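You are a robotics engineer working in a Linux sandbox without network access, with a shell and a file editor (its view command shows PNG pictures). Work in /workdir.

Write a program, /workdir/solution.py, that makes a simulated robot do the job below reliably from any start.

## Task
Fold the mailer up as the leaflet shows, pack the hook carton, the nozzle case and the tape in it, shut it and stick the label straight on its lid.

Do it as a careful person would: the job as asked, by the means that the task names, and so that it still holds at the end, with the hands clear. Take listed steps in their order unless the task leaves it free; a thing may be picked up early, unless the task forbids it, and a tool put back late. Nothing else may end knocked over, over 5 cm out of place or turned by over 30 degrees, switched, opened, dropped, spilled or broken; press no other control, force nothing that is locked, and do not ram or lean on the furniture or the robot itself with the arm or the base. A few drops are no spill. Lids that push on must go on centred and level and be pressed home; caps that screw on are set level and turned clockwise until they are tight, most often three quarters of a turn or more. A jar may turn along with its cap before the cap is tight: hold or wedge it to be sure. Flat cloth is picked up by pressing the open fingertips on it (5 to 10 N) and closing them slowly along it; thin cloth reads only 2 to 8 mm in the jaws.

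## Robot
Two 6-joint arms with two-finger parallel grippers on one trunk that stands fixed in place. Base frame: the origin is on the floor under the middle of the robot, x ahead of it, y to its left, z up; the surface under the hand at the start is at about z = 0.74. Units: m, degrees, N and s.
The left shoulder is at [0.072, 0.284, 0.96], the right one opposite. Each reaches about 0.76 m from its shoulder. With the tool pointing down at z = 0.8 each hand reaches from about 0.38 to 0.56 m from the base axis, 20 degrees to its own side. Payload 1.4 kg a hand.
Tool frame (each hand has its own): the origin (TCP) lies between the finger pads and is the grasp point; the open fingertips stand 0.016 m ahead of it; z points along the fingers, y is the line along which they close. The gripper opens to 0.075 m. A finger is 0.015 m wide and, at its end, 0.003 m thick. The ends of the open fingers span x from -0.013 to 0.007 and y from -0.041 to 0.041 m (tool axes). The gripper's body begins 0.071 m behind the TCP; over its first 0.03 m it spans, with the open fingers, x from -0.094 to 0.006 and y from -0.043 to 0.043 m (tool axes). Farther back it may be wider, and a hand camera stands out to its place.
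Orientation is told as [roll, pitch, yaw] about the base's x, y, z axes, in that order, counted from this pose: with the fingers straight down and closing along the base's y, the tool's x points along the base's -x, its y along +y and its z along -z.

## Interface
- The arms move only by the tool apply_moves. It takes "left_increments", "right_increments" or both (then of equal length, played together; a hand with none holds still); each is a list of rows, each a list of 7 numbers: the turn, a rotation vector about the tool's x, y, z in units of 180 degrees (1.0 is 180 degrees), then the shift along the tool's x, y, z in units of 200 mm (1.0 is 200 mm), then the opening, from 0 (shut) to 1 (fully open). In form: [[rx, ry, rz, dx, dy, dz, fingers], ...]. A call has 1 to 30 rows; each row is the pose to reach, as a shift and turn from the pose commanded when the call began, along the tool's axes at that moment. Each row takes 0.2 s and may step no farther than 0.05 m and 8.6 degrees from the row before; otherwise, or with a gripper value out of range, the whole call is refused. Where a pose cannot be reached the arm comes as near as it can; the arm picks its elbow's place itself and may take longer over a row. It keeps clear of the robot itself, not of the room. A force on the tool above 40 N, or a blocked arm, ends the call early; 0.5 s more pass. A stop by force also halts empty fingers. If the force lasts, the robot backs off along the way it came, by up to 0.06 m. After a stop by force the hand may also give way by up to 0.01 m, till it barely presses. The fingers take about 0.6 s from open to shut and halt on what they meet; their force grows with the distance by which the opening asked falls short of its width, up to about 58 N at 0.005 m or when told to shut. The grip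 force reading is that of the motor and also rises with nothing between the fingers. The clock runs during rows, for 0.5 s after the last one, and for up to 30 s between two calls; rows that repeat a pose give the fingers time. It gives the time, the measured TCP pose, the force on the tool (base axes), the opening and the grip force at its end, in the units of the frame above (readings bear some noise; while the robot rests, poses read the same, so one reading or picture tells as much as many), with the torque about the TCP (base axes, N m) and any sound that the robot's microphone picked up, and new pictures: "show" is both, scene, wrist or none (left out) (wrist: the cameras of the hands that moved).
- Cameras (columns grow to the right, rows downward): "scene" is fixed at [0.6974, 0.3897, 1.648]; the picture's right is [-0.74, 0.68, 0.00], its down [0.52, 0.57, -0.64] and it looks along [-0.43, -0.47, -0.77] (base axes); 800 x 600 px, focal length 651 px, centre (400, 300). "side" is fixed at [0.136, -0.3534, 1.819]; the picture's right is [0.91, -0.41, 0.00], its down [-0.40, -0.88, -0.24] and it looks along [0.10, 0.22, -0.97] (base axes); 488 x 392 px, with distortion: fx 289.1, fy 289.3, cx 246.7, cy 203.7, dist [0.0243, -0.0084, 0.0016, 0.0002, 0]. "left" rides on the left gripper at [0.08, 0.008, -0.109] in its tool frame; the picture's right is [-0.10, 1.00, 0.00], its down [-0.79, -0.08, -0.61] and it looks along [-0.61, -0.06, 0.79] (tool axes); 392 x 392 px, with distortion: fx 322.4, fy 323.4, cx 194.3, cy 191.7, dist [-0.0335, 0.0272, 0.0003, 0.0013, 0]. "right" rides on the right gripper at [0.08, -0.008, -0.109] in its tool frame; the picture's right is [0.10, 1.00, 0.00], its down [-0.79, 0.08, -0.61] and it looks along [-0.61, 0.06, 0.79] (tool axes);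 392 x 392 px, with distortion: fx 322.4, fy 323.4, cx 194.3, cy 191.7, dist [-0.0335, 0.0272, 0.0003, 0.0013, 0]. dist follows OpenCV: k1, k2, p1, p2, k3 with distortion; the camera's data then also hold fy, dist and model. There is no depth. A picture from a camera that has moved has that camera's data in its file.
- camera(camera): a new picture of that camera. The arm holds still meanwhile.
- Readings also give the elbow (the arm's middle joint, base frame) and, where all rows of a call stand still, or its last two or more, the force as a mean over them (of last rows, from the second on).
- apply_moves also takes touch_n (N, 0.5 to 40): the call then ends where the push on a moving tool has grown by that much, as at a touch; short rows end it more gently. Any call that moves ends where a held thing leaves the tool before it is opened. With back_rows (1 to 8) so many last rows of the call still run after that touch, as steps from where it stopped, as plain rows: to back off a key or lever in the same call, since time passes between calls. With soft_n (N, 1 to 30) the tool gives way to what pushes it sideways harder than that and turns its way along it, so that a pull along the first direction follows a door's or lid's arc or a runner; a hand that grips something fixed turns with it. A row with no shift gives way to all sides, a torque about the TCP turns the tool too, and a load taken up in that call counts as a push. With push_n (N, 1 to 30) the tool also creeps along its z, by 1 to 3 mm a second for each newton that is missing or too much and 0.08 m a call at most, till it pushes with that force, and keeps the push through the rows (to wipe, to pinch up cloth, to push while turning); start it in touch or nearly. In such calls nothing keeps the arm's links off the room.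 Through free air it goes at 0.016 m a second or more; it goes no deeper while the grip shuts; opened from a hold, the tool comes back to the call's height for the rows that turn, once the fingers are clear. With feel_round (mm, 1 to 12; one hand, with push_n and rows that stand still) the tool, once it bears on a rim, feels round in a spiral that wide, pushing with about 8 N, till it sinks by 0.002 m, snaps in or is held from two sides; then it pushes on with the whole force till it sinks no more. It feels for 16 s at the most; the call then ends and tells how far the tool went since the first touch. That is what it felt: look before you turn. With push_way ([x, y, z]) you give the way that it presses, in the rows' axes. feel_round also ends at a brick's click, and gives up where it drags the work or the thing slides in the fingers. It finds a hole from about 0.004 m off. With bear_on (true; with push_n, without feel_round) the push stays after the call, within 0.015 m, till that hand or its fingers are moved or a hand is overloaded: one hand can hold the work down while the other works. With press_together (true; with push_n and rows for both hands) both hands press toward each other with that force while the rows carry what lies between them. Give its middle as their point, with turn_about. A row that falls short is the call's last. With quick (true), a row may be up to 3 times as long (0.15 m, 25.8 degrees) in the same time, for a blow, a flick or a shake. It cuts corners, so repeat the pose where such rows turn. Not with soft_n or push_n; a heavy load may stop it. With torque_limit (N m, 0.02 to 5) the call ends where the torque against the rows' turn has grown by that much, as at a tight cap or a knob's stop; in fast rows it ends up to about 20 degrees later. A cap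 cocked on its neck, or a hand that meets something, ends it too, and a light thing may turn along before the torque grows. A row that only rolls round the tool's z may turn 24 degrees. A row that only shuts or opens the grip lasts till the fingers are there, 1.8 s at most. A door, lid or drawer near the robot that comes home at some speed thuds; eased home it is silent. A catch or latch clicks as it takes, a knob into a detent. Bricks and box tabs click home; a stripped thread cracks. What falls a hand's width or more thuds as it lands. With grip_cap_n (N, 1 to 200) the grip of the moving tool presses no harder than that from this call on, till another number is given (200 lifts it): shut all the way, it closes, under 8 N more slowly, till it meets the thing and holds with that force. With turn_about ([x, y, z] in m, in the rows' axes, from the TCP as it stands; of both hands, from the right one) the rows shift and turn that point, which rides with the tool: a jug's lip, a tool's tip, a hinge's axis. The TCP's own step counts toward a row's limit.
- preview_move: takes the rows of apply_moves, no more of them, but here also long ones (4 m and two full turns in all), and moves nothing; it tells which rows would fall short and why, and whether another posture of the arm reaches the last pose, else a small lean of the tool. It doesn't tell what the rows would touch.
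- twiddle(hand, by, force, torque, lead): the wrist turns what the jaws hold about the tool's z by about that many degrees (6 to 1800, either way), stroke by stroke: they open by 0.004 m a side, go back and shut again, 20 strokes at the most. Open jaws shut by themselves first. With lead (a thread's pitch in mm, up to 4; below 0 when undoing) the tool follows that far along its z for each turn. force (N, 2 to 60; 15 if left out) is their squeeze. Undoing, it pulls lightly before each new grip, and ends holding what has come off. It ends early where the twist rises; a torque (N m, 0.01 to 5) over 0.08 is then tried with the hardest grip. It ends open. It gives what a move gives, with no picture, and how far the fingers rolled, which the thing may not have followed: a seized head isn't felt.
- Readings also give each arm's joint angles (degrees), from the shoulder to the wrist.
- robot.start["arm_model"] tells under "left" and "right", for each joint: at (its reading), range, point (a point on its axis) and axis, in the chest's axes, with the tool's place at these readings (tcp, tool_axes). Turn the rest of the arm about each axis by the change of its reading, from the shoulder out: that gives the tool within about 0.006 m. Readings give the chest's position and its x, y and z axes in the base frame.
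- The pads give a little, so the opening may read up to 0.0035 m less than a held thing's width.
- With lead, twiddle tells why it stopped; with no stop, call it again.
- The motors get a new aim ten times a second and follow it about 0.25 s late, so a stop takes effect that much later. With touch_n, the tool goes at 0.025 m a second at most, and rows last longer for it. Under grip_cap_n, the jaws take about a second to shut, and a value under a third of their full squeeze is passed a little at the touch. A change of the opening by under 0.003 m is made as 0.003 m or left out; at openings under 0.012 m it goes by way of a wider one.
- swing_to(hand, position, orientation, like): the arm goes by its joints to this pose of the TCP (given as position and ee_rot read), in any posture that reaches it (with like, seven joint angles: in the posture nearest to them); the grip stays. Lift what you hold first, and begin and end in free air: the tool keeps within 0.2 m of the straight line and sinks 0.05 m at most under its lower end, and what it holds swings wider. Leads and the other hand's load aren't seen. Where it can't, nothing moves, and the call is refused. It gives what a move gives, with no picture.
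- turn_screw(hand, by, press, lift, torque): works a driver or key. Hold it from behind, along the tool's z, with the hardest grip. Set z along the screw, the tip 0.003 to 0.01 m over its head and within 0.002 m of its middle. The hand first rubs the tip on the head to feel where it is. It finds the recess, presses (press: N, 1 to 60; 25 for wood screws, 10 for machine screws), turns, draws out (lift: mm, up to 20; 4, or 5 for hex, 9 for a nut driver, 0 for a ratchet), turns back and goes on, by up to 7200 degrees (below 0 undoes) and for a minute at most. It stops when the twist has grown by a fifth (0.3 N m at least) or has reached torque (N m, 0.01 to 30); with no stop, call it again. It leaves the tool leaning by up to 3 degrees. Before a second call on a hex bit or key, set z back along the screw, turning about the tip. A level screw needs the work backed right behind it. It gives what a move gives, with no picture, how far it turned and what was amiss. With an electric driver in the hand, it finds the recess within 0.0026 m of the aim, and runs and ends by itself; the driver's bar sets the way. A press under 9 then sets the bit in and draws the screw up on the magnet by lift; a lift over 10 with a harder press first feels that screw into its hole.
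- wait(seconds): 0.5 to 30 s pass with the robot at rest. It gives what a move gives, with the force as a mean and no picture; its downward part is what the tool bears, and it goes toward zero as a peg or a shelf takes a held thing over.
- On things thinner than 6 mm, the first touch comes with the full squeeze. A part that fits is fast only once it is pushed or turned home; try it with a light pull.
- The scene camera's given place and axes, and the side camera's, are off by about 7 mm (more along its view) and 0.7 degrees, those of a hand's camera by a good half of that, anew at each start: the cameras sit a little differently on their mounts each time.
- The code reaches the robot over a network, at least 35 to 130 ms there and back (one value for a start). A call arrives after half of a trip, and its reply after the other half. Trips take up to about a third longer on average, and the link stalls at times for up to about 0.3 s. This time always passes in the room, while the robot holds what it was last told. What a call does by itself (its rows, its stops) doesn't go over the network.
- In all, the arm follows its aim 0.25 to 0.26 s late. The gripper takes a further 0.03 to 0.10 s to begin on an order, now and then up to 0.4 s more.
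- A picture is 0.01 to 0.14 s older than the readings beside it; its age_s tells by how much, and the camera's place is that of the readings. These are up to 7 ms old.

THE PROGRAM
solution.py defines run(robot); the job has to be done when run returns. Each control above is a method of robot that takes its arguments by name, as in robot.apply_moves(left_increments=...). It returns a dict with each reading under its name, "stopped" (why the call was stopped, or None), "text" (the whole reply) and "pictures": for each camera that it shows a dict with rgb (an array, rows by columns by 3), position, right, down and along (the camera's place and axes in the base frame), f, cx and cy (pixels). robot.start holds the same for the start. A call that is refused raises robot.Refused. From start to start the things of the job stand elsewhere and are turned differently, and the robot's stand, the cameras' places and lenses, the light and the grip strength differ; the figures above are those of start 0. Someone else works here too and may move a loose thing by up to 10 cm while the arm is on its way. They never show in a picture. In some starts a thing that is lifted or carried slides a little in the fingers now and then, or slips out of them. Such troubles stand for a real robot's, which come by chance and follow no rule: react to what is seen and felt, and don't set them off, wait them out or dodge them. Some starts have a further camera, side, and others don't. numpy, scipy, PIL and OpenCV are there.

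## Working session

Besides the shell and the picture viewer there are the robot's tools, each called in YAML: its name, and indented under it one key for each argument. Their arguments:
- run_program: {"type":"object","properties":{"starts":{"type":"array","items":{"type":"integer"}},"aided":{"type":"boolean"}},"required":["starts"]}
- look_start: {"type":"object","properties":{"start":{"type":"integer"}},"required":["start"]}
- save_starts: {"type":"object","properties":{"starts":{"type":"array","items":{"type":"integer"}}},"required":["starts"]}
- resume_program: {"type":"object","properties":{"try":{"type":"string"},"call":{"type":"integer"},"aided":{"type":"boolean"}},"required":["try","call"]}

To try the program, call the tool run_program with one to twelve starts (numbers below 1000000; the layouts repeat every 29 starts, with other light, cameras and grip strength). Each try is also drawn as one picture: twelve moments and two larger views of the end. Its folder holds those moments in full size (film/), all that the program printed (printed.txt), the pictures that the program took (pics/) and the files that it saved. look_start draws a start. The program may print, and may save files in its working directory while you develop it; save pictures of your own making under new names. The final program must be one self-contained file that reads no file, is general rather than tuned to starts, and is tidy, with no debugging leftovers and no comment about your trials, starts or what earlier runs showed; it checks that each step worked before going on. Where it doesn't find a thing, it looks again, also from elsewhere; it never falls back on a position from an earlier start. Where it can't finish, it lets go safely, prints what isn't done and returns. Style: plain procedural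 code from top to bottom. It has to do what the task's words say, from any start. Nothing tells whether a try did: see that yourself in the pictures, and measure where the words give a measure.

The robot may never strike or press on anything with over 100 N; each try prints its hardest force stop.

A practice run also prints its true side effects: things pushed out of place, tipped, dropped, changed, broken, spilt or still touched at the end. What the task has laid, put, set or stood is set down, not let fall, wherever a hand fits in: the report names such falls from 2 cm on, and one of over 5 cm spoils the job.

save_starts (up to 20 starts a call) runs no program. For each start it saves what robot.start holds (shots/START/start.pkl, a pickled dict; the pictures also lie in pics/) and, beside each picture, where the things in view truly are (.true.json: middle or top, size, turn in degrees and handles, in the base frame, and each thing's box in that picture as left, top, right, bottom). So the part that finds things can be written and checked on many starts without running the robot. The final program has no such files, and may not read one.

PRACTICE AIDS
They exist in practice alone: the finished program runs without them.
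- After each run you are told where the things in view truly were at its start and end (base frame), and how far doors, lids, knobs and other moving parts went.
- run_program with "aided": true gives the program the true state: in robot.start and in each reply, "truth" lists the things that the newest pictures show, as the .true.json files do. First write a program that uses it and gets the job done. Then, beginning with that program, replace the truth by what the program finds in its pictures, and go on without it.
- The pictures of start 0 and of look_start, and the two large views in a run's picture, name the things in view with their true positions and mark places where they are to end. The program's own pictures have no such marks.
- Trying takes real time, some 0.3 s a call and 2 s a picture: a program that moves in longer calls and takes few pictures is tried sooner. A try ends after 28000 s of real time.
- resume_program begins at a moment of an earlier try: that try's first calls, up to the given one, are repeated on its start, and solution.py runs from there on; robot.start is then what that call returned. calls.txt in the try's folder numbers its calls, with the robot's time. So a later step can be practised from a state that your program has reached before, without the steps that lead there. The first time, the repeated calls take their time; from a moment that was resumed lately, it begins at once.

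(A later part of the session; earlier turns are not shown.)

View /workdir/v/a.png

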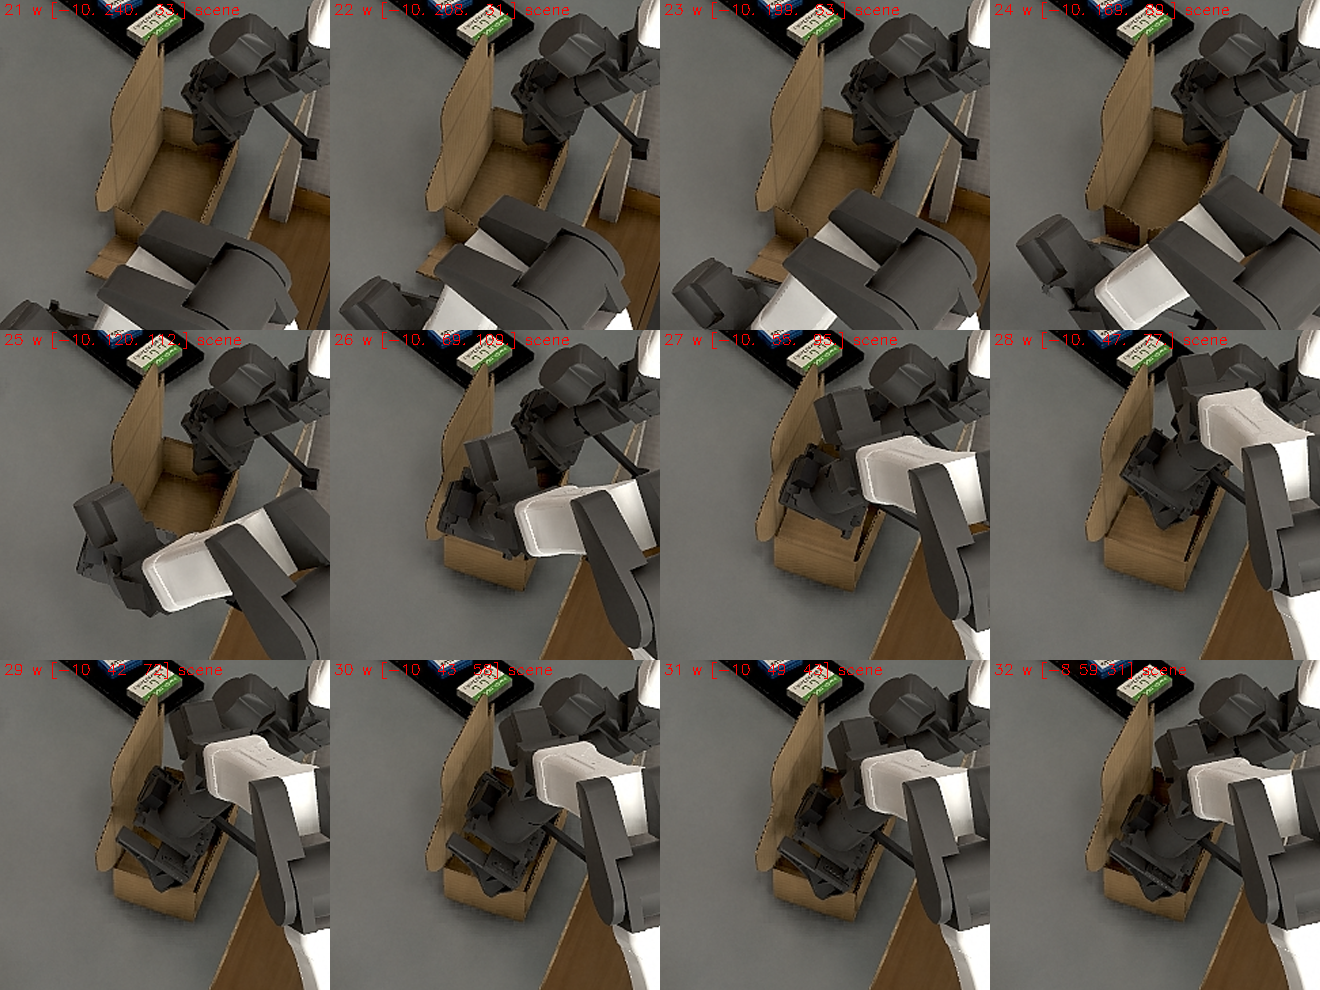

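```bash
cd /workdir && ls src dev && wc -l src/*.py && cat src/a_base.py src/c_frame.py
```

```text
dev:
cal0.py
cal1.py
data.py
devlib.py
dry.py
dry2.py
e1.py
e2.py
e3.py
e4.py
e5.py
e_back.py
e_back2.py
e_front.py
ev.py
fit0.py
geo.py
h_lid_old.py
kin.py
lay.py
lib0.py
load.py
maps.py
obst.py
p1.py
p2.py
p3.py
pr.sh
r1.py
reach.py
refine.py
sec.sh
show.py
show2.py
sub.py
t1.py
t10.py
t11.py
t12.py
t13.py
t14.py
t15.py
t16.py
t17.py
t18.py
t19.py
t2.py
t20.py
t21.py
t22.py
t23.py
t24.py
t25.py
t26.py
t27.py
t28.py
t29.py
t3.py
t30.py
t4.py
t5.py
t6.py
t7.py
t8.py
t9.py
tips.py
tr.py
vis0.py

src:
a_base.py
b_cam.py
c_frame.py
d_model.py
d_see.py
d_spot.py
d_z_place.py
e_walls.py
f_sides.py
g_pack.py
h_lid.py
i_label.py
z_run.py
  259 src/a_base.py
  242 src/b_cam.py
  110 src/c_frame.py
   47 src/d_model.py
  234 src/d_see.py
  112 src/d_spot.py
   96 src/d_z_place.py
   92 src/e_walls.py
  232 src/f_sides.py
  111 src/g_pack.py
  164 src/h_lid.py
  142 src/i_label.py
   29 src/z_run.py
 1870 total
"""Fold a roll-end mailer, pack three things in it, shut it and label it.

Lengths are in metres unless a name or comment says mm; angles are in degrees.
The mailer's frame has its origin on the table under the middle of the base panel,
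u toward the lid, v to the left and z up.
"""
import re
from collections import namedtuple
from types import SimpleNamespace

import cv2
import numpy as np
from scipy.ndimage import map_coordinates
from scipy.optimize import least_squares
from scipy.spatial.transform import Rotation

HANDS = ("left", "right")
SIGN = {"left": 1, "right": -1}
OTHER = {"left": "right", "right": "left"}
TABLE = 0.74
JAW = 0.075
STIFFNESS = 4.5  # of an arm against an upward push at its stiffest, N per mm
JOINT_STIFFNESS = np.array([250, 350, 170, 15, 14, 11])  # N m per radian
X, Y, Z = np.eye(3)
DOWN = np.diag([-1.0, 1.0, -1.0])
TIP = np.array([0.0, 0.0, 0.016])
LIMITS = np.array([[-148, 173], [-88, 118], [25, 175], [-88, 88], [2, 178], [-118, 118]], float)
UPPER_ARM, FOREARM, WRIST_LINK = 0.264, (0.245, 0.06), 0.074
WRIST = np.array([-0.044, 0.0, -0.1663])

S = SimpleNamespace()


class Failed(Exception):
    """A step that did not work and cannot be made good."""


# ---------------------------------------------------------------- geometry

def turn(axis, degrees):
    """Rotation matrix about a unit axis."""
    return cv2.Rodrigues(np.asarray(axis, float) * np.radians(degrees))[0]


def turn_of(R):
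    """Rotation vector of a matrix, in degrees."""
    return Rotation.from_matrix(R).as_rotvec(degrees=True)


def unit(v):
    return np.asarray(v, float) / np.linalg.norm(v)


def from_angles(angles):
    return Rotation.from_euler("xyz", angles, degrees=True).as_matrix() @ DOWN


# ---------------------------------------------------------------- arms

def joints(hand, p, R):
    """Joint angles for a tool pose; beyond the arm's length, those of the stretched arm."""
    s = SIGN[hand]
    wrist = p + R @ WRIST - [0.06, 0.3 * s, 0.96]
    heading = np.arctan2(wrist[1], wrist[0])
    out = np.array([np.cos(heading), np.sin(heading), 0.0])
    across = np.array([-out[1], out[0], 0.0])
    pitch = np.arctan2(R[:, 2] @ out, R[2, 2]) % (2 * np.pi)
    link = np.sin(pitch) * out + np.cos(pitch) * Z
    hinge = np.cos(pitch) * -out + np.sin(pitch) * Z
    end = wrist - WRIST_LINK * link
    r, h, fore = end @ out - 0.02, end[2], np.hypot(*FOREARM)
    cosine = (r * r + h * h - UPPER_ARM ** 2 - fore ** 2) / (2 * UPPER_ARM * fore)
    bend = np.arccos(np.clip(cosine, -1, 1))
    shoulder = np.arctan2(r, h) - np.arctan2(fore * np.sin(bend), UPPER_ARM + fore * np.cos(bend))
    elbow = bend + np.arctan2(FOREARM[1], FOREARM[0])
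    lean = np.pi / 2 + s * np.arcsin(np.clip(R[:, 2] @ across, -1, 1))
    roll = s * np.arctan2(-R[:, 1] @ hinge, -R[:, 0] @ hinge)
    return np.degrees([-s * heading, shoulder, elbow, pitch - shoulder - elbow, lean, roll])


def arm_chain(hand, q):
    """Points along the arm from its shoulder to its wrist at these joint angles, and the tool's axes."""
    s = SIGN[hand]
    R = turn(Z, -s * q[0])
    chain = [np.array([0.06, 0.3 * s, 0.96]) + 0.02 * R[:, 0]]
    for angle, bulge, link in zip(q[1:4], (0, FOREARM[1], 0.055), (UPPER_ARM * Z, FOREARM[0] * Z - FOREARM[1] * X, WRIST_LINK * Z)):
        R = R @ turn(Y, angle)
        chain += [chain[-1] + R @ [-bulge, 0, 0.06], chain[-1] + R @ link]
    return chain, R @ turn(X, -s * (q[4] - 90)) @ turn(Z, -s * q[5])


def tool_pose(hand, q):
    chain, R = arm_chain(hand, q)
    return chain[-1] - R @ WRIST, R


def room(hand, p, R):
    """Degrees left to the nearest joint limit at this pose."""
    q = joints(hand, p, R)
    return min((q - LIMITS[:, 0]).min(), (LIMITS[:, 1] - q).min())


def leeway(hand, p, R):
    """Spare mm between the gripper or its camera and the robot's platform and shoulders; joint limits count likewise."""
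    points = p + np.array([[-0.044, 0, -0.09], [-0.044, 0, -0.16], [-0.044, 0, -0.2], [0.07, 0, -0.12]]) @ R.T
    points[:, 1] = np.abs(points[:, 1])
    gaps = [np.linalg.norm(np.maximum(np.abs(points - centre) - half, 0), axis=1)
            for centre, half in (([0, 0, 0.82], [0.15, 0.432, 0.03]), ([0.06, 0.3, 0.92], [0.05, 0.05, 0.08]))]
    return min(4 * (room(hand, *read_pose(hand, p, R)) - 3), (1000 * np.array(gaps) - [68, 68, 68, 50]).min())


def within_reach(hand, choices, what):
    """Of (poses, result) pairs, the first result whose poses all have leeway, or else the one that lacks least."""
    best = (-12, None)
    for poses, result in choices:
        least = min(leeway(hand, *pose[:2]) for pose in poses)
        if least > 0:
            return result
        best = max(best, (least, result), key=lambda choice: choice[0])
    if best[1] is None:
        raise Failed("the %s is out of reach" % what)
    return best[1]


def true_pose(hand, p, R, errors=None):
    """Where the tool really is when the motors read this pose.

    The errors are six joint offsets, a shift of the arm's foot (mm) and the sag of two joints.
    """
    e = S.errors[hand] if errors is None else errors
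    q = joints(hand, p, R)
    beyond = p - tool_pose(hand, q)[0] if q[2] < LIMITS[2, 0] else 0
    q = q + e[:6]
    q[2] += e[9] * np.sin(np.radians(q[1] + q[2]))
    q[3] += e[10] * np.sin(np.radians(q[1] + q[2] + q[3]))
    p, R = tool_pose(hand, q)
    return p + beyond + e[6:9] / 1000, R


def read_pose(hand, p, R):
    """The pose to command so that the tool really gets to this one."""
    aim_p, aim_R = p, R
    for _ in range(3):
        got_p, got_R = true_pose(hand, aim_p, aim_R)
        aim_p, aim_R = aim_p + p - got_p, R @ got_R.T @ aim_R
    return aim_p, Rotation.from_matrix(aim_R).as_matrix()


def reading(hand):
    return np.array(S.last[hand + "_position"]), from_angles(S.last[hand + "_ee_rot"])


def where(hand):
    """The true pose of the TCP now."""
    return true_pose(hand, *reading(hand))


def aim(hand):
    """The true pose that the hand was last sent to."""
    return true_pose(hand, *S.command[hand])


def rows_between(ways, step, swing):
    """Cut each hand's list of (place, axes, opening) into equally many short rows."""
    rows = {hand: [] for hand in ways}
    now = {hand: aim(hand) for hand in ways}
    for index in range(max(len(way) for way in ways.values())):
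        goal = {hand: way[min(index, len(way) - 1)] for hand, way in ways.items()}
        shift = {hand: goal[hand][0] - now[hand][0] for hand in ways}
        spin = {hand: turn_of(goal[hand][1] @ now[hand][1].T) for hand in ways}
        count = max(max(np.linalg.norm(shift[h]) / step, np.linalg.norm(spin[h]) / swing) for h in ways)
        count = max(1, int(np.ceil(count - 0.01)))
        for hand in ways:
            for part in np.arange(1, count + 1) / count:
                pose = now[hand][0] + part * shift[hand], turn(spin[hand], part) @ now[hand][1]
                rows[hand].append((*read_pose(hand, *pose), goal[hand][2]))
            now[hand] = goal[hand][:2]
    return rows


def send(rows, **options):
    """One call of up to 30 rows. Tells why it stopped early, if it did."""
    increments = {}
    for hand in rows:
        p0, R0 = S.command[hand]
        increments[hand + "_increments"] = [
            [*(turn_of(R0.T @ R) / 180), *(R0.T @ (p - p0) / 0.2), float(np.clip(opening / JAW, 0, 1))]
            for p, R, opening in rows[hand]]
    S.last = S.robot.apply_moves(**increments, **options)
    S.heard += re.findall(r"click|thud", S.last["text"])
    stopped = S.last["stopped"]
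    for hand in rows:
        p, R, S.opening[hand] = rows[hand][-1]
        short = hand + " hand out of reach" in S.last["text"]
        S.command[hand] = reading(hand) if S.last["stopped"] or short else (p, R)
        stopped = "out of reach" if short else stopped
    if S.last["stopped"]:
        # A stop also takes the load off the idle hand, which may be holding the mailer down.
        for hand in set(HANDS) - set(rows):
            before, S.command[hand] = aim(hand), reading(hand)
            if np.linalg.norm(before[0] - aim(hand)[0]) > 0.004 and "left the tool" in stopped:
                send(rows_between({hand: [(*before, S.opening[hand])]}, 0.01, 5))
    return stopped


def move(ways, step=0.035, swing=7.5, rest=0, **options):
    """Take one or both hands through their waypoints; False if they stopped or fell short.

    Whatever slips off the fingers ends a call; the move then goes on.
    """
    rows = rows_between(ways, step, swing)
    rows = {hand: way + way[-1:] * rest for hand, way in rows.items()}
    while all(rows.values()):
        S.stopped = send({hand: way[:30] for hand, way in rows.items()}, **options)
        slipped = re.search(r"row (\d+).*left the tool", S.stopped or "")
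        if slipped:
            ahead = {hand: way[int(slipped[1]) - 1:] for hand, way in rows.items()}
            rows = rows_between({hand: [(*true_pose(hand, p, R), opening) for p, R, opening in way]
                                 for hand, way in ahead.items()}, step, swing)
        elif S.stopped:
            return False
        else:
            rows = {hand: way[30:] for hand, way in rows.items()}
    return True


def go(hand, p, R, opening=None, **options):
    return move({hand: [(p, R, S.opening[hand] if opening is None else opening)]}, **options)


def travel(goals, **options):
    """Take hands through free air to their waypoints by turning each joint evenly."""
    ways = {}
    for hand, (p, R, opening) in goals.items():
        between = np.linspace(joints(hand, *aim(hand)), joints(hand, p, R), 5)[1:-1]
        ways[hand] = [(*tool_pose(hand, q), opening) for q in between] + [(p, R, opening)]
    return move(ways, step=0.045, **options)


def park_pose(hand):
    return np.array([0.29, 0.38 * SIGN[hand], 0.97]), DOWN, S.opening[hand]


def park(*hands):
    travel({hand: park_pose(hand) for hand in hands})


def begin(robot):
    S.robot, S.last, S.heard = robot, robot.start, []
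    S.command = {hand: reading(hand) for hand in HANDS}
    S.opening = {hand: S.last[hand + "_opening"] for hand in HANDS}
    S.errors = {hand: np.zeros(17) for hand in HANDS}
    S.fixed = {name: camera_of(picture) for name, picture in robot.start["pictures"].items() if name not in HANDS}
    S.folds, S.locked, S.mount = dict.fromkeys(HINGES, 0.0), set(), {}
    for hand in HANDS:
        camera, (p, R) = camera_of(robot.start["pictures"][hand]), reading(hand)
        S.mount[hand] = camera._replace(p=R.T @ (camera.p - p), R=R.T @ camera.R)


# ---------------------------------------------------------------- poses in the mailer's frame

def stance(yaw=0.0, ahead=0.0, out=0.0):
    """Axes of the left tool in the mailer's frame.

    From pointing down with the camera toward the robot, it is turned about the vertical (90 puts the camera
    inward), leans outward and then points so far ahead.
    """
    return turn(Y, -ahead) @ turn(X, -out) @ turn(Z, yaw) @ DOWN


def at(hand, point, axes, opening=0.0, finger=0, pose=None):
    """Waypoint that puts the fingertips (or with finger 1 or -1, that one's pad) at a point.

    Point and opening are in mm, in the frame of the mailer or of the given pose. All is told as for the left hand
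    and mirrored for the right.
    """
    origin, frame = frame_of(S.pose if pose is None else pose)
    mirror = np.diag([1, SIGN[hand], 1])
    p = (np.array(point) - finger * opening / 2 * axes[:, 1]) / 1000 - axes @ TIP
    return origin + frame @ mirror @ p, frame @ mirror @ axes @ mirror, opening / 1000


def trace(hand, way, pose=None, **options):
    """Take the fingertips along waypoints, each given as for at()."""
    return move({hand: [at(hand, *stop, pose=pose) for stop in way]}, **options)


def polar(angle, along, above=0.0):
    """Level distance from a crease and height of a point on a panel that is folded up by this angle."""
    c, s = np.cos(np.radians(angle)), np.sin(np.radians(angle))
    return along * c - above * s, 1.5 + along * s + above * c


def lag(hand):
    """How far the fingertips are held back from where they were sent (mm, told as for the left hand)."""
    (p, R), (aim_p, aim_R) = where(hand), aim(hand)
    return frame_of(S.pose)[1].T @ (p + R @ TIP - aim_p - aim_R @ TIP) * 1000 * [1, SIGN[hand], 1]


def tip_height(hand):
    p, R = where(hand)
    return ((p + R @ TIP)[2] - TABLE) * 1000


def bear_down(force, *hands):
    """Lower or raise the hands till each presses down with about that force."""
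    for _ in range(14):
        missing = {hand: force - S.last[hand + "_ft_force"][2] for hand in hands}
        if max(map(abs, missing.values())) < 2.5:
            break
        move({hand: [(aim(hand)[0] - Z * missing[hand] / STIFFNESS / 1000, aim(hand)[1], S.opening[hand])]
              for hand in hands}, step=0.005)


def lean_on(hand, force=16):
    """Press what the hand holds straight down on the table, by loading each joint with its share of the force."""
    q, missing = joints(hand, *reading(hand)), Z * force
    slopes = np.array([tool_pose(hand, q + 0.01 * e)[0] - tool_pose(hand, q)[0] for e in np.eye(6)]) / np.radians(0.01)
    for _ in range(3):
        q = q - np.degrees(slopes @ missing / JOINT_STIFFNESS)
        go(hand, *true_pose(hand, *tool_pose(hand, q)), step=0.01, swing=3)
        missing = Z * (force - S.last[hand + "_ft_force"][2]) * 0.7
        if missing[2] < 2.5:
            break
    rep("lean", hand)  #dev


def hold(hand, u, v, axes):
    """Pin the card to the table with the fingertips."""
    travel({hand: at(hand, (u, v, 70), axes)})
    trace(hand, [((u, v, 14), axes)])
    trace(hand, [((u, v, 3), axes)], step=0.006)
    bear_down(13, hand)


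def feel_table(hand, stop):
    """Press a fingertip on the table at this stop, and tell how far over the stop the table is felt (mm)."""
    point, *rest = stop
    trace(hand, [(np.add(point, [0, 0, 12]), *rest)])
    trace(hand, [stop], step=0.005)
    start = tip_height(hand) - lag(hand)[2]
    bear_down(13, hand)
    return tip_height(hand) - start


def lift_edge(hand, u, v, length, top=48, opening=55):
    """Pry a flat side panel off the table: one pad pushes on its cut edge and takes it up briskly by friction.

    While the edge is on the pad it holds the fingers back, which tells that it came along.
    """
    def pad(out, z):
        return (u, v + out, z), stance(0, 3, 8), opening, 1

    trace(hand, [pad(10, 50)])
    for push in (14, 17, 11, 20):
        floor = feel_table(hand, pad(10, 0))
        trace(hand, [pad(9, floor - 0.5), pad(-push, floor - 0.5)], step=0.005)
        arc = [polar(angle, length) for angle in np.linspace(0, top, 4)[1:]]
        trace(hand, [pad(out - length - push, floor + z - 2.5) for out, z in arc], step=0.02)
        held = lag(hand)[1] > 6.5
        print("lift: floor %.1f held %.1f" % (floor, lag(hand)[1]))  #dev
        trace(hand, [pad(12, 45)])
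        if held:
            return
    raise Failed("a panel does not come off the table")


def pause(seconds):
    S.last = S.robot.wait(seconds=seconds)
```

```bash
cd /workdir && cat src/f_sides.py src/z_run.py dev/devlib.py dev/e4.py dev/e5.py mk.sh rel.sh
```

```text
# ---------------------------------------------------------------- ears and side walls

def let_go(hand, opening, back):
    """Take the load off, open the jaws so wide and draw them back so far (mm)."""
    p, R = where(hand)
    go(hand, p, R)
    go(hand, p, R, opening / 1000, rest=2, grip_cap_n=200)
    go(hand, p - R[:, 2] * back / 1000, R)


def turned(hand, point, axis, angle):
    """Waypoint that turns the hand about a line of the mailer's frame."""
    origin, frame = frame_of(S.pose)
    centre, spin, (p, R) = origin + frame @ point / 1000, turn(frame @ axis, angle), aim(hand)
    return centre + spin @ (p - centre), spin @ R, S.opening[hand]


def tilt_front_wall(hand, angle):
    move({hand: [turned(hand, [-54, 0, 1.5], Y, angle - S.folds["front"])]}, swing=3)
    S.folds["front"] = angle


def shift_mailer(hand, pose):
    """Slide the mailer, which this hand holds, to a new pose."""
    p, R = where(hand)
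    go(hand, p, R)
    spin = turn(Z, pose[2] - S.pose[2])
    go(hand, frame_of(pose)[0] + spin @ (p - frame_of(S.pose)[0]), spin @ R, step=0.015, swing=4)
    S.pose = np.array(pose, float)
    go(hand, *where(hand))


def take_front_wall(hand):
    angle = S.folds["front"]
    ahead, z = polar(angle, 46.5)
    point, axes = np.array([-54 - ahead, 60, z]), stance(-90, 90 - angle, 26)
    trace(hand, [(point - 60 * axes[:, 2] + [0, 0, 50], axes, 45), (point - 50 * axes[:, 2], axes, 45)])
    trace(hand, [(point, axes, 45)], step=0.02)
    trace(hand, [(point, axes, 0)], rest=3)
    if not pinches_card(hand):
        raise Failed("the front wall is not caught")


def insist(hand, stop, most=30):
    """Make up for what the arm gives under a springy load at this stop."""
    for _ in range(2):
        extra = -lag(hand)
        trace(hand, [(stop[0] + extra * min(1, most / np.linalg.norm(extra)), *stop[1:])], step=0.01)


EAR_STANCES = {"back": {0: (0, 0, 52), 45: (5, 5, 56), 80: (20, 32, 48), 105: (22, 48, 30), 138: (15, 48, 28)},
               "front": {0: (-45, 20, 20), 45: (0, 25, 35), 90: (-15, 28, 35), 138: (-60, 10, 45)}}


def fold_ear(hand, wall, peak):
    """Push an ear round from behind with the shut fingertips, so far that it springs back to square.

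    They slide toward the ear's end meanwhile, so that their friction keeps the wall drawn upright.
    """
    def stop(bend, along, off=5):
        R, p = placings({wall: upright, "left %s ear" % wall: bend})["left %s ear" % wall]
        stances = EAR_STANCES[wall]
        angles = [np.interp(bend, list(stances), column) for column in zip(*stances.values())]
        return R @ [85 if wall == "back" else -83, 90 + along, -off] + p, stance(*angles), 0

    upright = S.folds[wall] if wall == "front" else (S.folds[wall] + 85) / 2
    first = min(S.folds["%s %s ear" % (hand, wall)], 60)
    point, axes, _ = stop(first, 30, off=22)
    trace(hand, [(point + [0, 40, 70], axes), (point + [0, 35, 5], axes), (point, axes)])
    way = [stop(bend, np.interp(bend, [0, 70, peak], [32, 28, 40])) for bend in np.linspace(first, peak, 10)]
    trace(hand, way, step=0.015)
    insist(hand, way[-1])
    pause(3)
    trace(hand, [stop(125, 43), stop(105, 48), stop(90, 52), stop(70, 45, off=14)], step=0.015)
    point, axes, _ = stop(70, 45, off=14)
    trace(hand, [(point + [0, 45, 60], axes)])


LOCKED_SIDE = {"outer": 89.6, "top": 81, "inner": 98.5, "front ear": 89.5, "back ear": 89.5}


def on_inner_wall(outer, roll, along, u=0.0):
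    """Point on the outer face of the left inner wall, so far from its crease."""
    R, p = placings({"left outer": outer, "left top": roll / 2, "left inner": roll / 2})["left inner"]
    return R @ [u, 165.1 + along, 0] + p


def leaning(out, ahead):
    """Axes of a tool that points ahead and keeps its pads level along u."""
    return turn(X, -out) @ stance(0, ahead)


def raise_side(hand):
    """Take the flat side panel up by its cut edge and crease its outer wall, which springs half way back."""
    def edge(out, z):
        return (0, 227.3 + out, z), stance(0, 3, 8), 55, 1

    def face(outer, roll, along, out, ahead, opening):
        return on_inner_wall(outer, roll, along) + [0, 0, floor - 1], leaning(out, ahead), opening, 1

    trace(hand, [((20, 220, 130), stance(0, 3, 25), 55), edge(10, 50)])
    floor = feel_table(hand, edge(10, 0))
    trace(hand, [edge(9, floor - 0.5), edge(-14, floor - 0.5)], step=0.005)
    trace(hand, [face(3, 10, 48, 8, 3, 55), face(8, 20, 48, 12, 3, 55), face(15, 25, 48, 20, 3, 55)], step=0.02)
    trace(hand, [face(30, 30, 48, 35, 10, 55), face(45, 30, 48, 40, 15, 50), face(60, 30, 48, 40, 20, 45),
                 face(75, 30, 48, 40, 25, 45), face(90, 35, 48, 40, 25, 45)], step=0.02)
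    trace(hand, [face(60, 20, 48, 40, 20, 45), face(30, 10, 55, 45, 15, 55), face(25, 0, 90, 45, 15, 55)], step=0.02)


def pinch_ears(hand):
    """Stand the back wall up by its ear, then take both ears of this side where their ends meet.

    A light pinch that slides down them draws the back wall the rest of the way.
    """
    def on_ear(angle, v, opening, back=0):
        R, p = placings({"back": angle})["back"]
        axes = turn(Y, 90 - angle) @ leaning(0, 44)
        return R @ [81, v, 23] + p - back * axes[:, 2], axes, opening

    axes, angle = leaning(0, 40), S.folds["back"]
    trace(hand, [((0, 190, 170), leaning(20, 25), 28), ((-5, 94, 130), leaning(0, 30), 28)])
    if angle < 80:
        trace(hand, [on_ear(angle, 94, 28, 60)])
        trace(hand, [on_ear(angle, 94, 28)], step=0.02)
        trace(hand, [on_ear(angle, 91, 0)], rest=3)
        trace(hand, [on_ear(a, 90, 0) for a in np.linspace(angle, 92, 5)[1:]])
        trace(hand, [on_ear(88, 92, 28)], rest=2)
        locate(worked={"back": 78, hand + " back ear": 78})
    else:
        trace(hand, [((14, 94, 80), axes, 28)])
    trace(hand, [((11, 93, 22), axes, 28)], step=0.015)
    trace(hand, [((11, 90, 22), axes, 0)], rest=6, grip_cap_n=8)
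    level = where(hand)[0][2] - (86.5 - S.folds["back"]) / 900
    for _ in range(6):
        missing = where(hand)[0][2] - level
        if missing < 0.001:
            break
        go(hand, aim(hand)[0] - Z * (missing + 0.001), aim(hand)[1], step=0.004)
    locate(worked={"back": 87, hand + " back ear": 91, hand + " front ear": 91})
    go(hand, *aim(hand), rest=3, grip_cap_n=200)
    lean_on(hand)


def roll_side(hand):
    """Roll the side wall over the ears and squeeze it. A light pinch that slides down then draws the tabs home."""
    def face(outer, roll, out, ahead, opening):
        axes = leaning(out, ahead)
        return on_inner_wall(outer, roll, 45, -10) + 3 * axes[:, 1], axes, opening, -1

    axes, under = leaning(0, 28), face(np.clip(S.folds[hand + " outer"] - 17, 8, 25), 3, 50, 15, 0)
    trace(hand, [((-10, 240, 110), leaning(40, 15), 0), ((-10, 240, under[0][2] + 2), leaning(50, 15), 0), under])
    trace(hand, [face(25, 8, 50, 15, 0), face(45, 15, 50, 15, 0), face(70, 20, 45, 20, 0), face(90, 35, 35, 28, 0),
                 face(90, 60, 20, 28, 0), face(90, 85, 0, 28, 10)], step=0.02)
    trace(hand, [((-10, 42, 72), axes, 70, -1)], rest=1)
    trace(hand, [((-10, v, z), axes, opening, -1) for v, z, opening in ((43, 58, 68), (49, 43, 56))], step=0.008)
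    trace(hand, [((-8, v, z), axes, opening, -1) for v, z, opening in ((59, 31, 42), (73, 22, 26))], step=0.008)
    S.heard.clear()
    for u, z in ((-8, 24), (0, 18), (-12, 20), (0, 16)):
        trace(hand, [((u, 90, z), axes, 0)], rest=3, grip_cap_n=200)
        rep("squeezed", hand)  #dev
        if pinches_card(hand):
            trace(hand, [((u, 90, z - 2), axes, 0)], rest=3, grip_cap_n=10)
            trace(hand, [((u, 90, 2), axes, 0)], step=0.004)
        if "click" in S.heard:
            locked = {hand + " " + panel: angle for panel, angle in LOCKED_SIDE.items()}
            S.folds.update(locked, front=89.5, back=89)
            return S.locked.update(locked)
        trace(hand, [((u, 86, 26), axes, 30)], step=0.008)
    raise Failed("the %s side wall does not lock" % hand)


def hold_side(hand):
    """Pinch the finished side wall, the hand leaning well back out of the other one's way."""
    axes = leaning(0, 44)
    trace(hand, [((-5, 90, 20), leaning(0, 28), 24)], rest=2, grip_cap_n=200)
    trace(hand, [((8, 90, 22), axes, 24)])
    trace(hand, [((8, 90, 22), axes, 0)], rest=3)
    lean_on(hand)


def prepare_side(hand):
    """Fold both ears of a side in and take its wall off the table, while the other hand holds the front wall."""
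    locate(hand, worked={"front": 81})
    for wall in ("back", "front"):
        ear = "%s %s ear" % (hand, wall)
        for peak in (146, 154, 160):
            fold_ear(hand, wall, peak)
            locate(hand, worked={ear: 79, "back": 65})
            if S.folds[ear] > 67:
                break
        else:
            raise Failed("the %s does not stay in" % ear)
    for _ in range(3):
        raise_side(hand)
        locate(hand, worked={hand + " outer": 43, hand + " top": 6})
        if S.folds[hand + " outer"] > 25:
            return
    raise Failed("the %s side wall does not come up" % hand)


def prepare_sides():
    tilt_front_wall("left", 82)
    shift_mailer("left", (0.39, free_y("right side", [(0.39, 0)], -0.09, 0.12), 0))
    lean_on("left")
    prepare_side("right")
    shift_mailer("left", (0.39, free_y("left side", [(0.39, 0)], -0.15, 0.06), 0))
    locate("right")
    take_front_wall("right")
    let_go("left", 45, 70)
    lean_on("right")
    prepare_side("left")


def lock_sides():
    tilt_front_wall("right", 90)
    locate("left", worked={"front": 89})
    pinch_ears("left")
    let_go("right", 45, 70)
    locate("right", worked={"front": 87})
    roll_side("right")
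    hold_side("right")
    let_go("left", 28, 80)
    locate("left")
    roll_side("left")
    let_go("left", 30, 80)
    park("left")
    shift_mailer("right", (0.39, free_y("box", [(0.39, 0)], -0.01, 0.04), 0))
    let_go("right", 30, 80)
    locate("right")
    park("right")


# ---------------------------------------------------------------- the job

def withdraw():
    """Let go of whatever the hands hold and take them clear."""
    for hand in HANDS:
        try:
            let_go(hand, min(75, S.last[hand + "_opening"] * 1000 + 20), 50)
            p, R = aim(hand)
            go(hand, np.r_[p[:2], max(p[2], TABLE + 0.16)], R)
            park(hand)
        except S.robot.Refused:
            print("The %s hand could not be taken clear." % hand)


def run(robot):
    steps = [(find_mailer, "finding the mailer"), (raise_walls, "raising the front and back wall"),
             (prepare_sides, "folding the ears in"), (lock_sides, "locking the side walls"), (pack, "packing"),
             (crease_lid, "folding the flap and the wings"), (close, "shutting the lid"), (label, "labelling")]
    begin(robot)
    for index, (step, _) in enumerate(steps):
        try:
            step()
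        except (Failed, robot.Refused) as reason:
            withdraw()
            print("Stopped: %s. Not done: %s." % (reason, ", ".join(name for _, name in steps[index:])))
            return
    print("The mailer is folded, packed, shut and labelled.")
# ---------------------------------------------------------------- dev only
import pickle, time, os
np.set_printoptions(precision=1, suppress=True, linewidth=200)
LOG = []
_print0 = print; _OUT = []
def print(*a, **k):
    if not _OUT: _OUT.append(open("out.txt", "w"))
    _print0(*a, **k, file=_OUT[0], flush=True)
_T0 = time.time()
_look0 = look
def look(name):
    r = S.robot.camera(camera=name)
    v = View(name, hand_camera(name, reading(name)) if name in HANDS else S.fixed[name], r["pictures"][name]["rgb"], {h: (*where(h), S.last[h + "_opening"]) for h in HANDS})
    S.truth = r.get("truth")
    LOG.append(dict(tag=getattr(S, "tag", ""), name=name, cam=tuple(v.camera), rgb=v.rgb, truth=S.truth, t=S.last["t"], hands={h: (*where(h), S.last[h + "_opening"]) for h in HANDS}, pose=getattr(S, "pose", None), folds=dict(getattr(S, "folds", {}))))
    return v
def dump():
    pickle.dump(LOG, open("log.pkl", "wb"))
class Counting:
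    def __init__(self, robot, n=0): self.r = robot; self.n = n; self.start = robot.start
    def __getattr__(self, k):
        f = getattr(self.r, k)
        if k == "Refused": return f
        def g(**kw):
            self.n += 1
            return f(**kw)
        return g
def checkpoint(name):
    d = {k: v for k, v in vars(S).items() if k != "robot"}
    d["last"] = {k: v for k, v in d["last"].items() if k != "pictures"}
    d["fixed"] = {k: tuple(v) for k, v in S.fixed.items()}; d["mount"] = {k: tuple(v) for k, v in S.mount.items()}
    d["calls"] = S.robot.n
    pickle.dump(d, open(f"ck_{name}.pkl", "wb"))
    print("CK", name, "call", S.robot.n, "t", S.last["t"], "wall %.0f" % (time.time() - _T0))
def restore(robot, path):
    vars(S).update(pickle.load(open(path, "rb")))
    S.fixed = {k: Camera(*v) for k, v in S.fixed.items()}; S.mount = {k: Camera(*v) for k, v in S.mount.items()}
    S.robot = Counting(robot, S.calls); S.heard = []
def local(p):
    o, A = frame_of(S.pose)
    return A.T @ (p - o) * 1000
def rep(tag, *hands):
    o, A = frame_of(S.pose)
    for h in hands or HANDS:
        p, R = where(h); pa, Ra = aim(h)
        print(tag, h[0], "tip", local(p + R @ TIP), "lag", A.T @ (p + R @ TIP - pa - Ra @ TIP) * 1000, "rot", A.T @ turn_of(R @ Ra.T), "F", A.T @ S.last[h + "_ft_force"], "op %.1f" % (S.last[h + "_opening"] * 1000), S.last["stopped"] or "", *[l for l in S.last["text"].split("\n") if "reach" in l or "sound" in l or "click" in l])
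def angles(tag, *cams):
    S.tag = tag; T = {}
    for c in cams or ("scene",):
        look(c)
        T.update({t["name"]: t for t in S.truth or []})
    m = T.get("mailer")
    short = lambda n: "".join(w[0] for w in n.split()[1:]).upper()
    print(tag, "TRUE", m and (np.round(np.array(m["centre"]) * 1000), m["yaw"] + 90, m["tilt"]), " ".join("%s=%.0f" % (short(n), t["now"]) for n, t in sorted(T.items()) if "now" in t and abs(t["now"]) > 1))
    return T
def tell(tag, *hands):
    T = {t["name"]: t for t in S.last.get("truth") or []}
    m = T.get("mailer")
    short = lambda n: "".join(w[0] for w in n.split()[1:]).upper()
    print(tag, "t%.0f" % S.last["t"], m and ((local(np.array(m["centre"]))[:2]), "%.0f" % (m["yaw"] + 90 - S.pose[2]), m["tilt"]), " ".join("%s=%.0f" % (short(n), t["now"]) for n, t in sorted(T.items()) if "now" in t and abs(t["now"]) > 1))
    for h in hands: rep("   ", h)
    return T
_move0 = move
def move(ways, **kw):
    for h, way in ways.items():
        r = [round(room(h, *read_pose(h, *w[:2]))) for w in way]
        if min(r) < 3: print("ROOM", h, r)
    ok = _move0(ways, **kw)
    if not ok:
        print("SHORT", S.stopped, [l for l in S.last["text"].split("\n") if "reach" in l])
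        S.shorts = getattr(S, "shorts", 0) + 1
        if S.shorts > 5: raise Failed("too many stops")
    return ok
_send0 = send
def send(rows, **kw):
    r = _send0(rows, **kw)
    if r: print("STOP", r[:70])
    for l in S.last["text"].split("\n"):
        if any(k in l for k in ("sound", "click", "heard", "thud")): print("SOUND", l)
    return r
FULL = {"front": "front wall", "back": "back wall", "lid": "lid", "flap": "tuck flap"}
for _h in HANDS: FULL.update({_h + " front ear": _h + " front ear", _h + " back ear": _h + " back ear", _h + " wing": _h + " lid wing", _h + " outer": _h + " outer wall", _h + " top": _h + " wall top", _h + " inner": _h + " inner wall"})
def preview(hand, stops):
    p0, R0 = S.command[hand]; rows = []
    for st in stops:
        p, R, op = at(hand, *st); p, R = read_pose(hand, p, R)
        rows.append([*(turn_of(R0.T @ R) / 180), *(R0.T @ (p - p0) / 0.2), op / JAW])
    return S.robot.preview_move(**{hand + "_increments": rows})

def peek(tag, cam, *hands):
    S.tag = tag; look(cam)
    short = lambda n: "".join(w[0] for w in n.split()[1:]).upper()
    print(tag, " ".join("%s=%.1f" % (short(t["name"]), t["now"]) for t in sorted(S.truth or [], key=lambda t: t["name"]) if "now" in t and abs(t["now"]) > 2))
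    for h in hands: rep("    ", h)
import sys
SH = {k: "".join(w[0] for w in k.split()).upper() if " " in k else k for k in FULL}
def recent(n=4): return {t["name"]: t for e in LOG[-n:] for t in e["truth"] or []}
def truth_pose(T):
    A, B, yaws = [], [], []
    for k, uv in (("front", (-54, 0)), ("back", (54, 0)), ("left outer", (0, 93.3)), ("right outer", (0, -93.3))):
        if "mailer " + FULL[k] in T: A.append(uv); B.append(np.array(T["mailer " + FULL[k]]["pivot"][:2]) * 1000)
    if "mailer" in T: A.append((0, 0)); B.append(np.array(T["mailer"]["centre"][:2]) * 1000); yaws.append((T["mailer"]["yaw"] + 180) % 180 - 90)
    for k in ("front", "back", "lid", "flap"):
        if "mailer " + FULL[k] in T: a = np.array(T["mailer " + FULL[k]]["axis"]); a = a * np.sign(a[1]); yaws.append(np.degrees(np.arctan2(-a[0], a[1])))
    if not A and "mailer lid" in T and getattr(S, "folds", {}).get("back", 0) > 87: A.append((54, 0)); B.append(np.array(T["mailer lid"]["pivot"][:2]) * 1000)
    if not A or not yaws: return None
    yaw = np.mean(yaws); return np.r_[(np.array(B) - np.array(A) @ turn(Z, yaw)[:2, :2].T).mean(0) / 1000, yaw]
def gauged(p, yaw):
    m, g = S.anchor, S.gauge
    return np.r_[m[:2] + g[:2] + turn(Z, g[2])[:2, :2] @ (np.array(p[:2]) - m[:2]), yaw + g[2]]
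_locate0 = locate
def locate(*hands, **kw):
    f = sys._getframe(1); S.tag = "%s:%d" % (f.f_code.co_name, f.f_lineno - f.f_code.co_firstlineno)
    before, old = S.pose, dict(S.folds)
    try: return _locate0(*hands, **kw)
    finally:
        n = len(S.fixed) + 2; T = recent(n); tp = truth_pose(T)
        for e in LOG[-n:]: e["worked"] = dict(kw.get("worked", ())); e["fit"] = S.state; e["locked"] = set(S.locked)
        err = "" if tp is None or not hasattr(S, "gauge") else (S.pose - gauged(tp, tp[2])) * [1000, 1000, 1]
        tr = {k: T["mailer " + n]["now"] for k, n in FULL.items() if "mailer " + n in T}
        show = [k for k in HINGES if k in kw.get("worked", ()) or abs(S.folds[k] - old[k]) > 3 or k in tr and abs(tr[k] - S.folds[k]) > 4]
        d = turn(Z, -before[2])[:2, :2] @ (S.pose - before)[:2] * 1000
        print(S.tag, "c%d t%.0f" % (S.robot.n, S.last["t"]), "(%.0f %.0f %.0f)" % (*S.pose[:2] * 1000, S.pose[2]), "moved %.0f %.0f %.0f" % (*d, S.pose[2] - before[2]), "err", err, "tilt %.1f" % np.hypot(*S.state[3:5]), "sh %.2f" % S.share,
              " ".join("%s=%.0f%s" % (SH[k], S.folds[k], "/%.0f" % tr[k] if k in tr else "") for k in show))
def judge(name, place):
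    t = recent(1).get(name)
    if t: e = place - gauged(t["centre"], t["yaw"] + (90 if name == "label" else 0)); print("  spot error", e[:2] * 1000, "%.0f" % ((e[2] + 90) % 180 - 90))
def show_items():
    T = recent(); m = truth_pose(T); line = ""
    for n in GOODS:
        if n in T and m is not None:
            t = T[n]; q = turn(Z, -m[2]) @ (np.array(t["centre"]) - [*m[:2], TABLE]) * 1000
            if abs(q[1]) < 120: line += " %s %.0f %.0f %.0f y%.0f t%.0f" % (n[:4], *q, (t["yaw"] - m[2] + 90) % 180 - 90, t["tilt"])
    print("  items", line)
def lab(tag, *cams):
    S.tag = tag
    for c in cams: look(c)
    T = recent(len(cams) or 1); t = T.get("label"); f = T.get("mailer lid")
    if t and f and np.hypot(*(np.array(t["centre"]) - f["pivot"])[:2]) < 0.12:
        a = np.array(f["axis"]) * np.sign(f["axis"][1]); yw = np.degrees(np.arctan2(-a[0], a[1]))
        d = turn(Z, -yw) @ (np.array(t["centre"]) - f["pivot"]) * 1000 + [54, 0, 0]
        print(tag, "TRUE label", d, "yaw %.0f" % (t["yaw"] + 90 - yw), "tilt", t["tilt"], "z", (np.array(t["foot_top_z"]) - TABLE) * 1000, "lid", f["now"])
    else: print(tag, t and (t["centre"], t["yaw"], t["tilt"], t["foot_top_z"]))
def first(robot):
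    begin(Counting(robot)); find_mailer(); S.tag = "start"
    tp = truth_pose(recent(len(S.fixed)))
    if tp is not None: S.anchor, S.gauge = tp, S.pose - tp; print("gauge", S.gauge * [1000, 1000, 1], "pose", S.pose * [1000, 1000, 1])
def chain(robot, begin_at=0, stop_at=99, ck=None):
    try:
        if ck: restore(robot, ck)
        else: first(robot); checkpoint("0")
        for i, stage in list(enumerate(STAGES))[begin_at:stop_at]:
            stage(); checkpoint(str(i + 1)); _print0(i + 1, S.robot.n, end="; ")
    except Failed as e: print("FAILED", e); _print0("FAILED", e)
    except Exception:
        import traceback; print(traceback.format_exc()); _print0("ERROR", traceback.format_exc()[-300:])
    finally: dump()
STAGES = [raise_walls, prepare_sides, lock_sides, pack, crease_lid, close, label]
def run(robot):
    chain(robot)
_roll0 = roll_side
_trace0 = trace
def trace(hand, way, pose=None, **options):
    if getattr(S, "slow", False):
        for i, w in enumerate(way):
            r = _trace0(hand, [w], pose, **options); peek("w %s" % np.round(w[0]), "scene", hand)
        return r
    return _trace0(hand, way, pose, **options)
def roll_side(hand):
    if hand == "left":
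        checkpoint("roll"); S.slow = True
        global pinches_card
        def pinches_card(h): raise Failed("stop")
    _roll0(hand)
def run(robot):
    chain(robot, 2, 3, "/workdir/runs/120_start39/ck_2.pkl")
#!/bin/bash
cd /workdir; cat src/*.py dev/devlib.py ${1:-dev/e1.py} > solution.py; python3 -m py_compile solution.py
#!/bin/bash
cd /workdir; cat src/*.py | grep -v '#dev$' > solution.py; python3 -m py_compile solution.py
```

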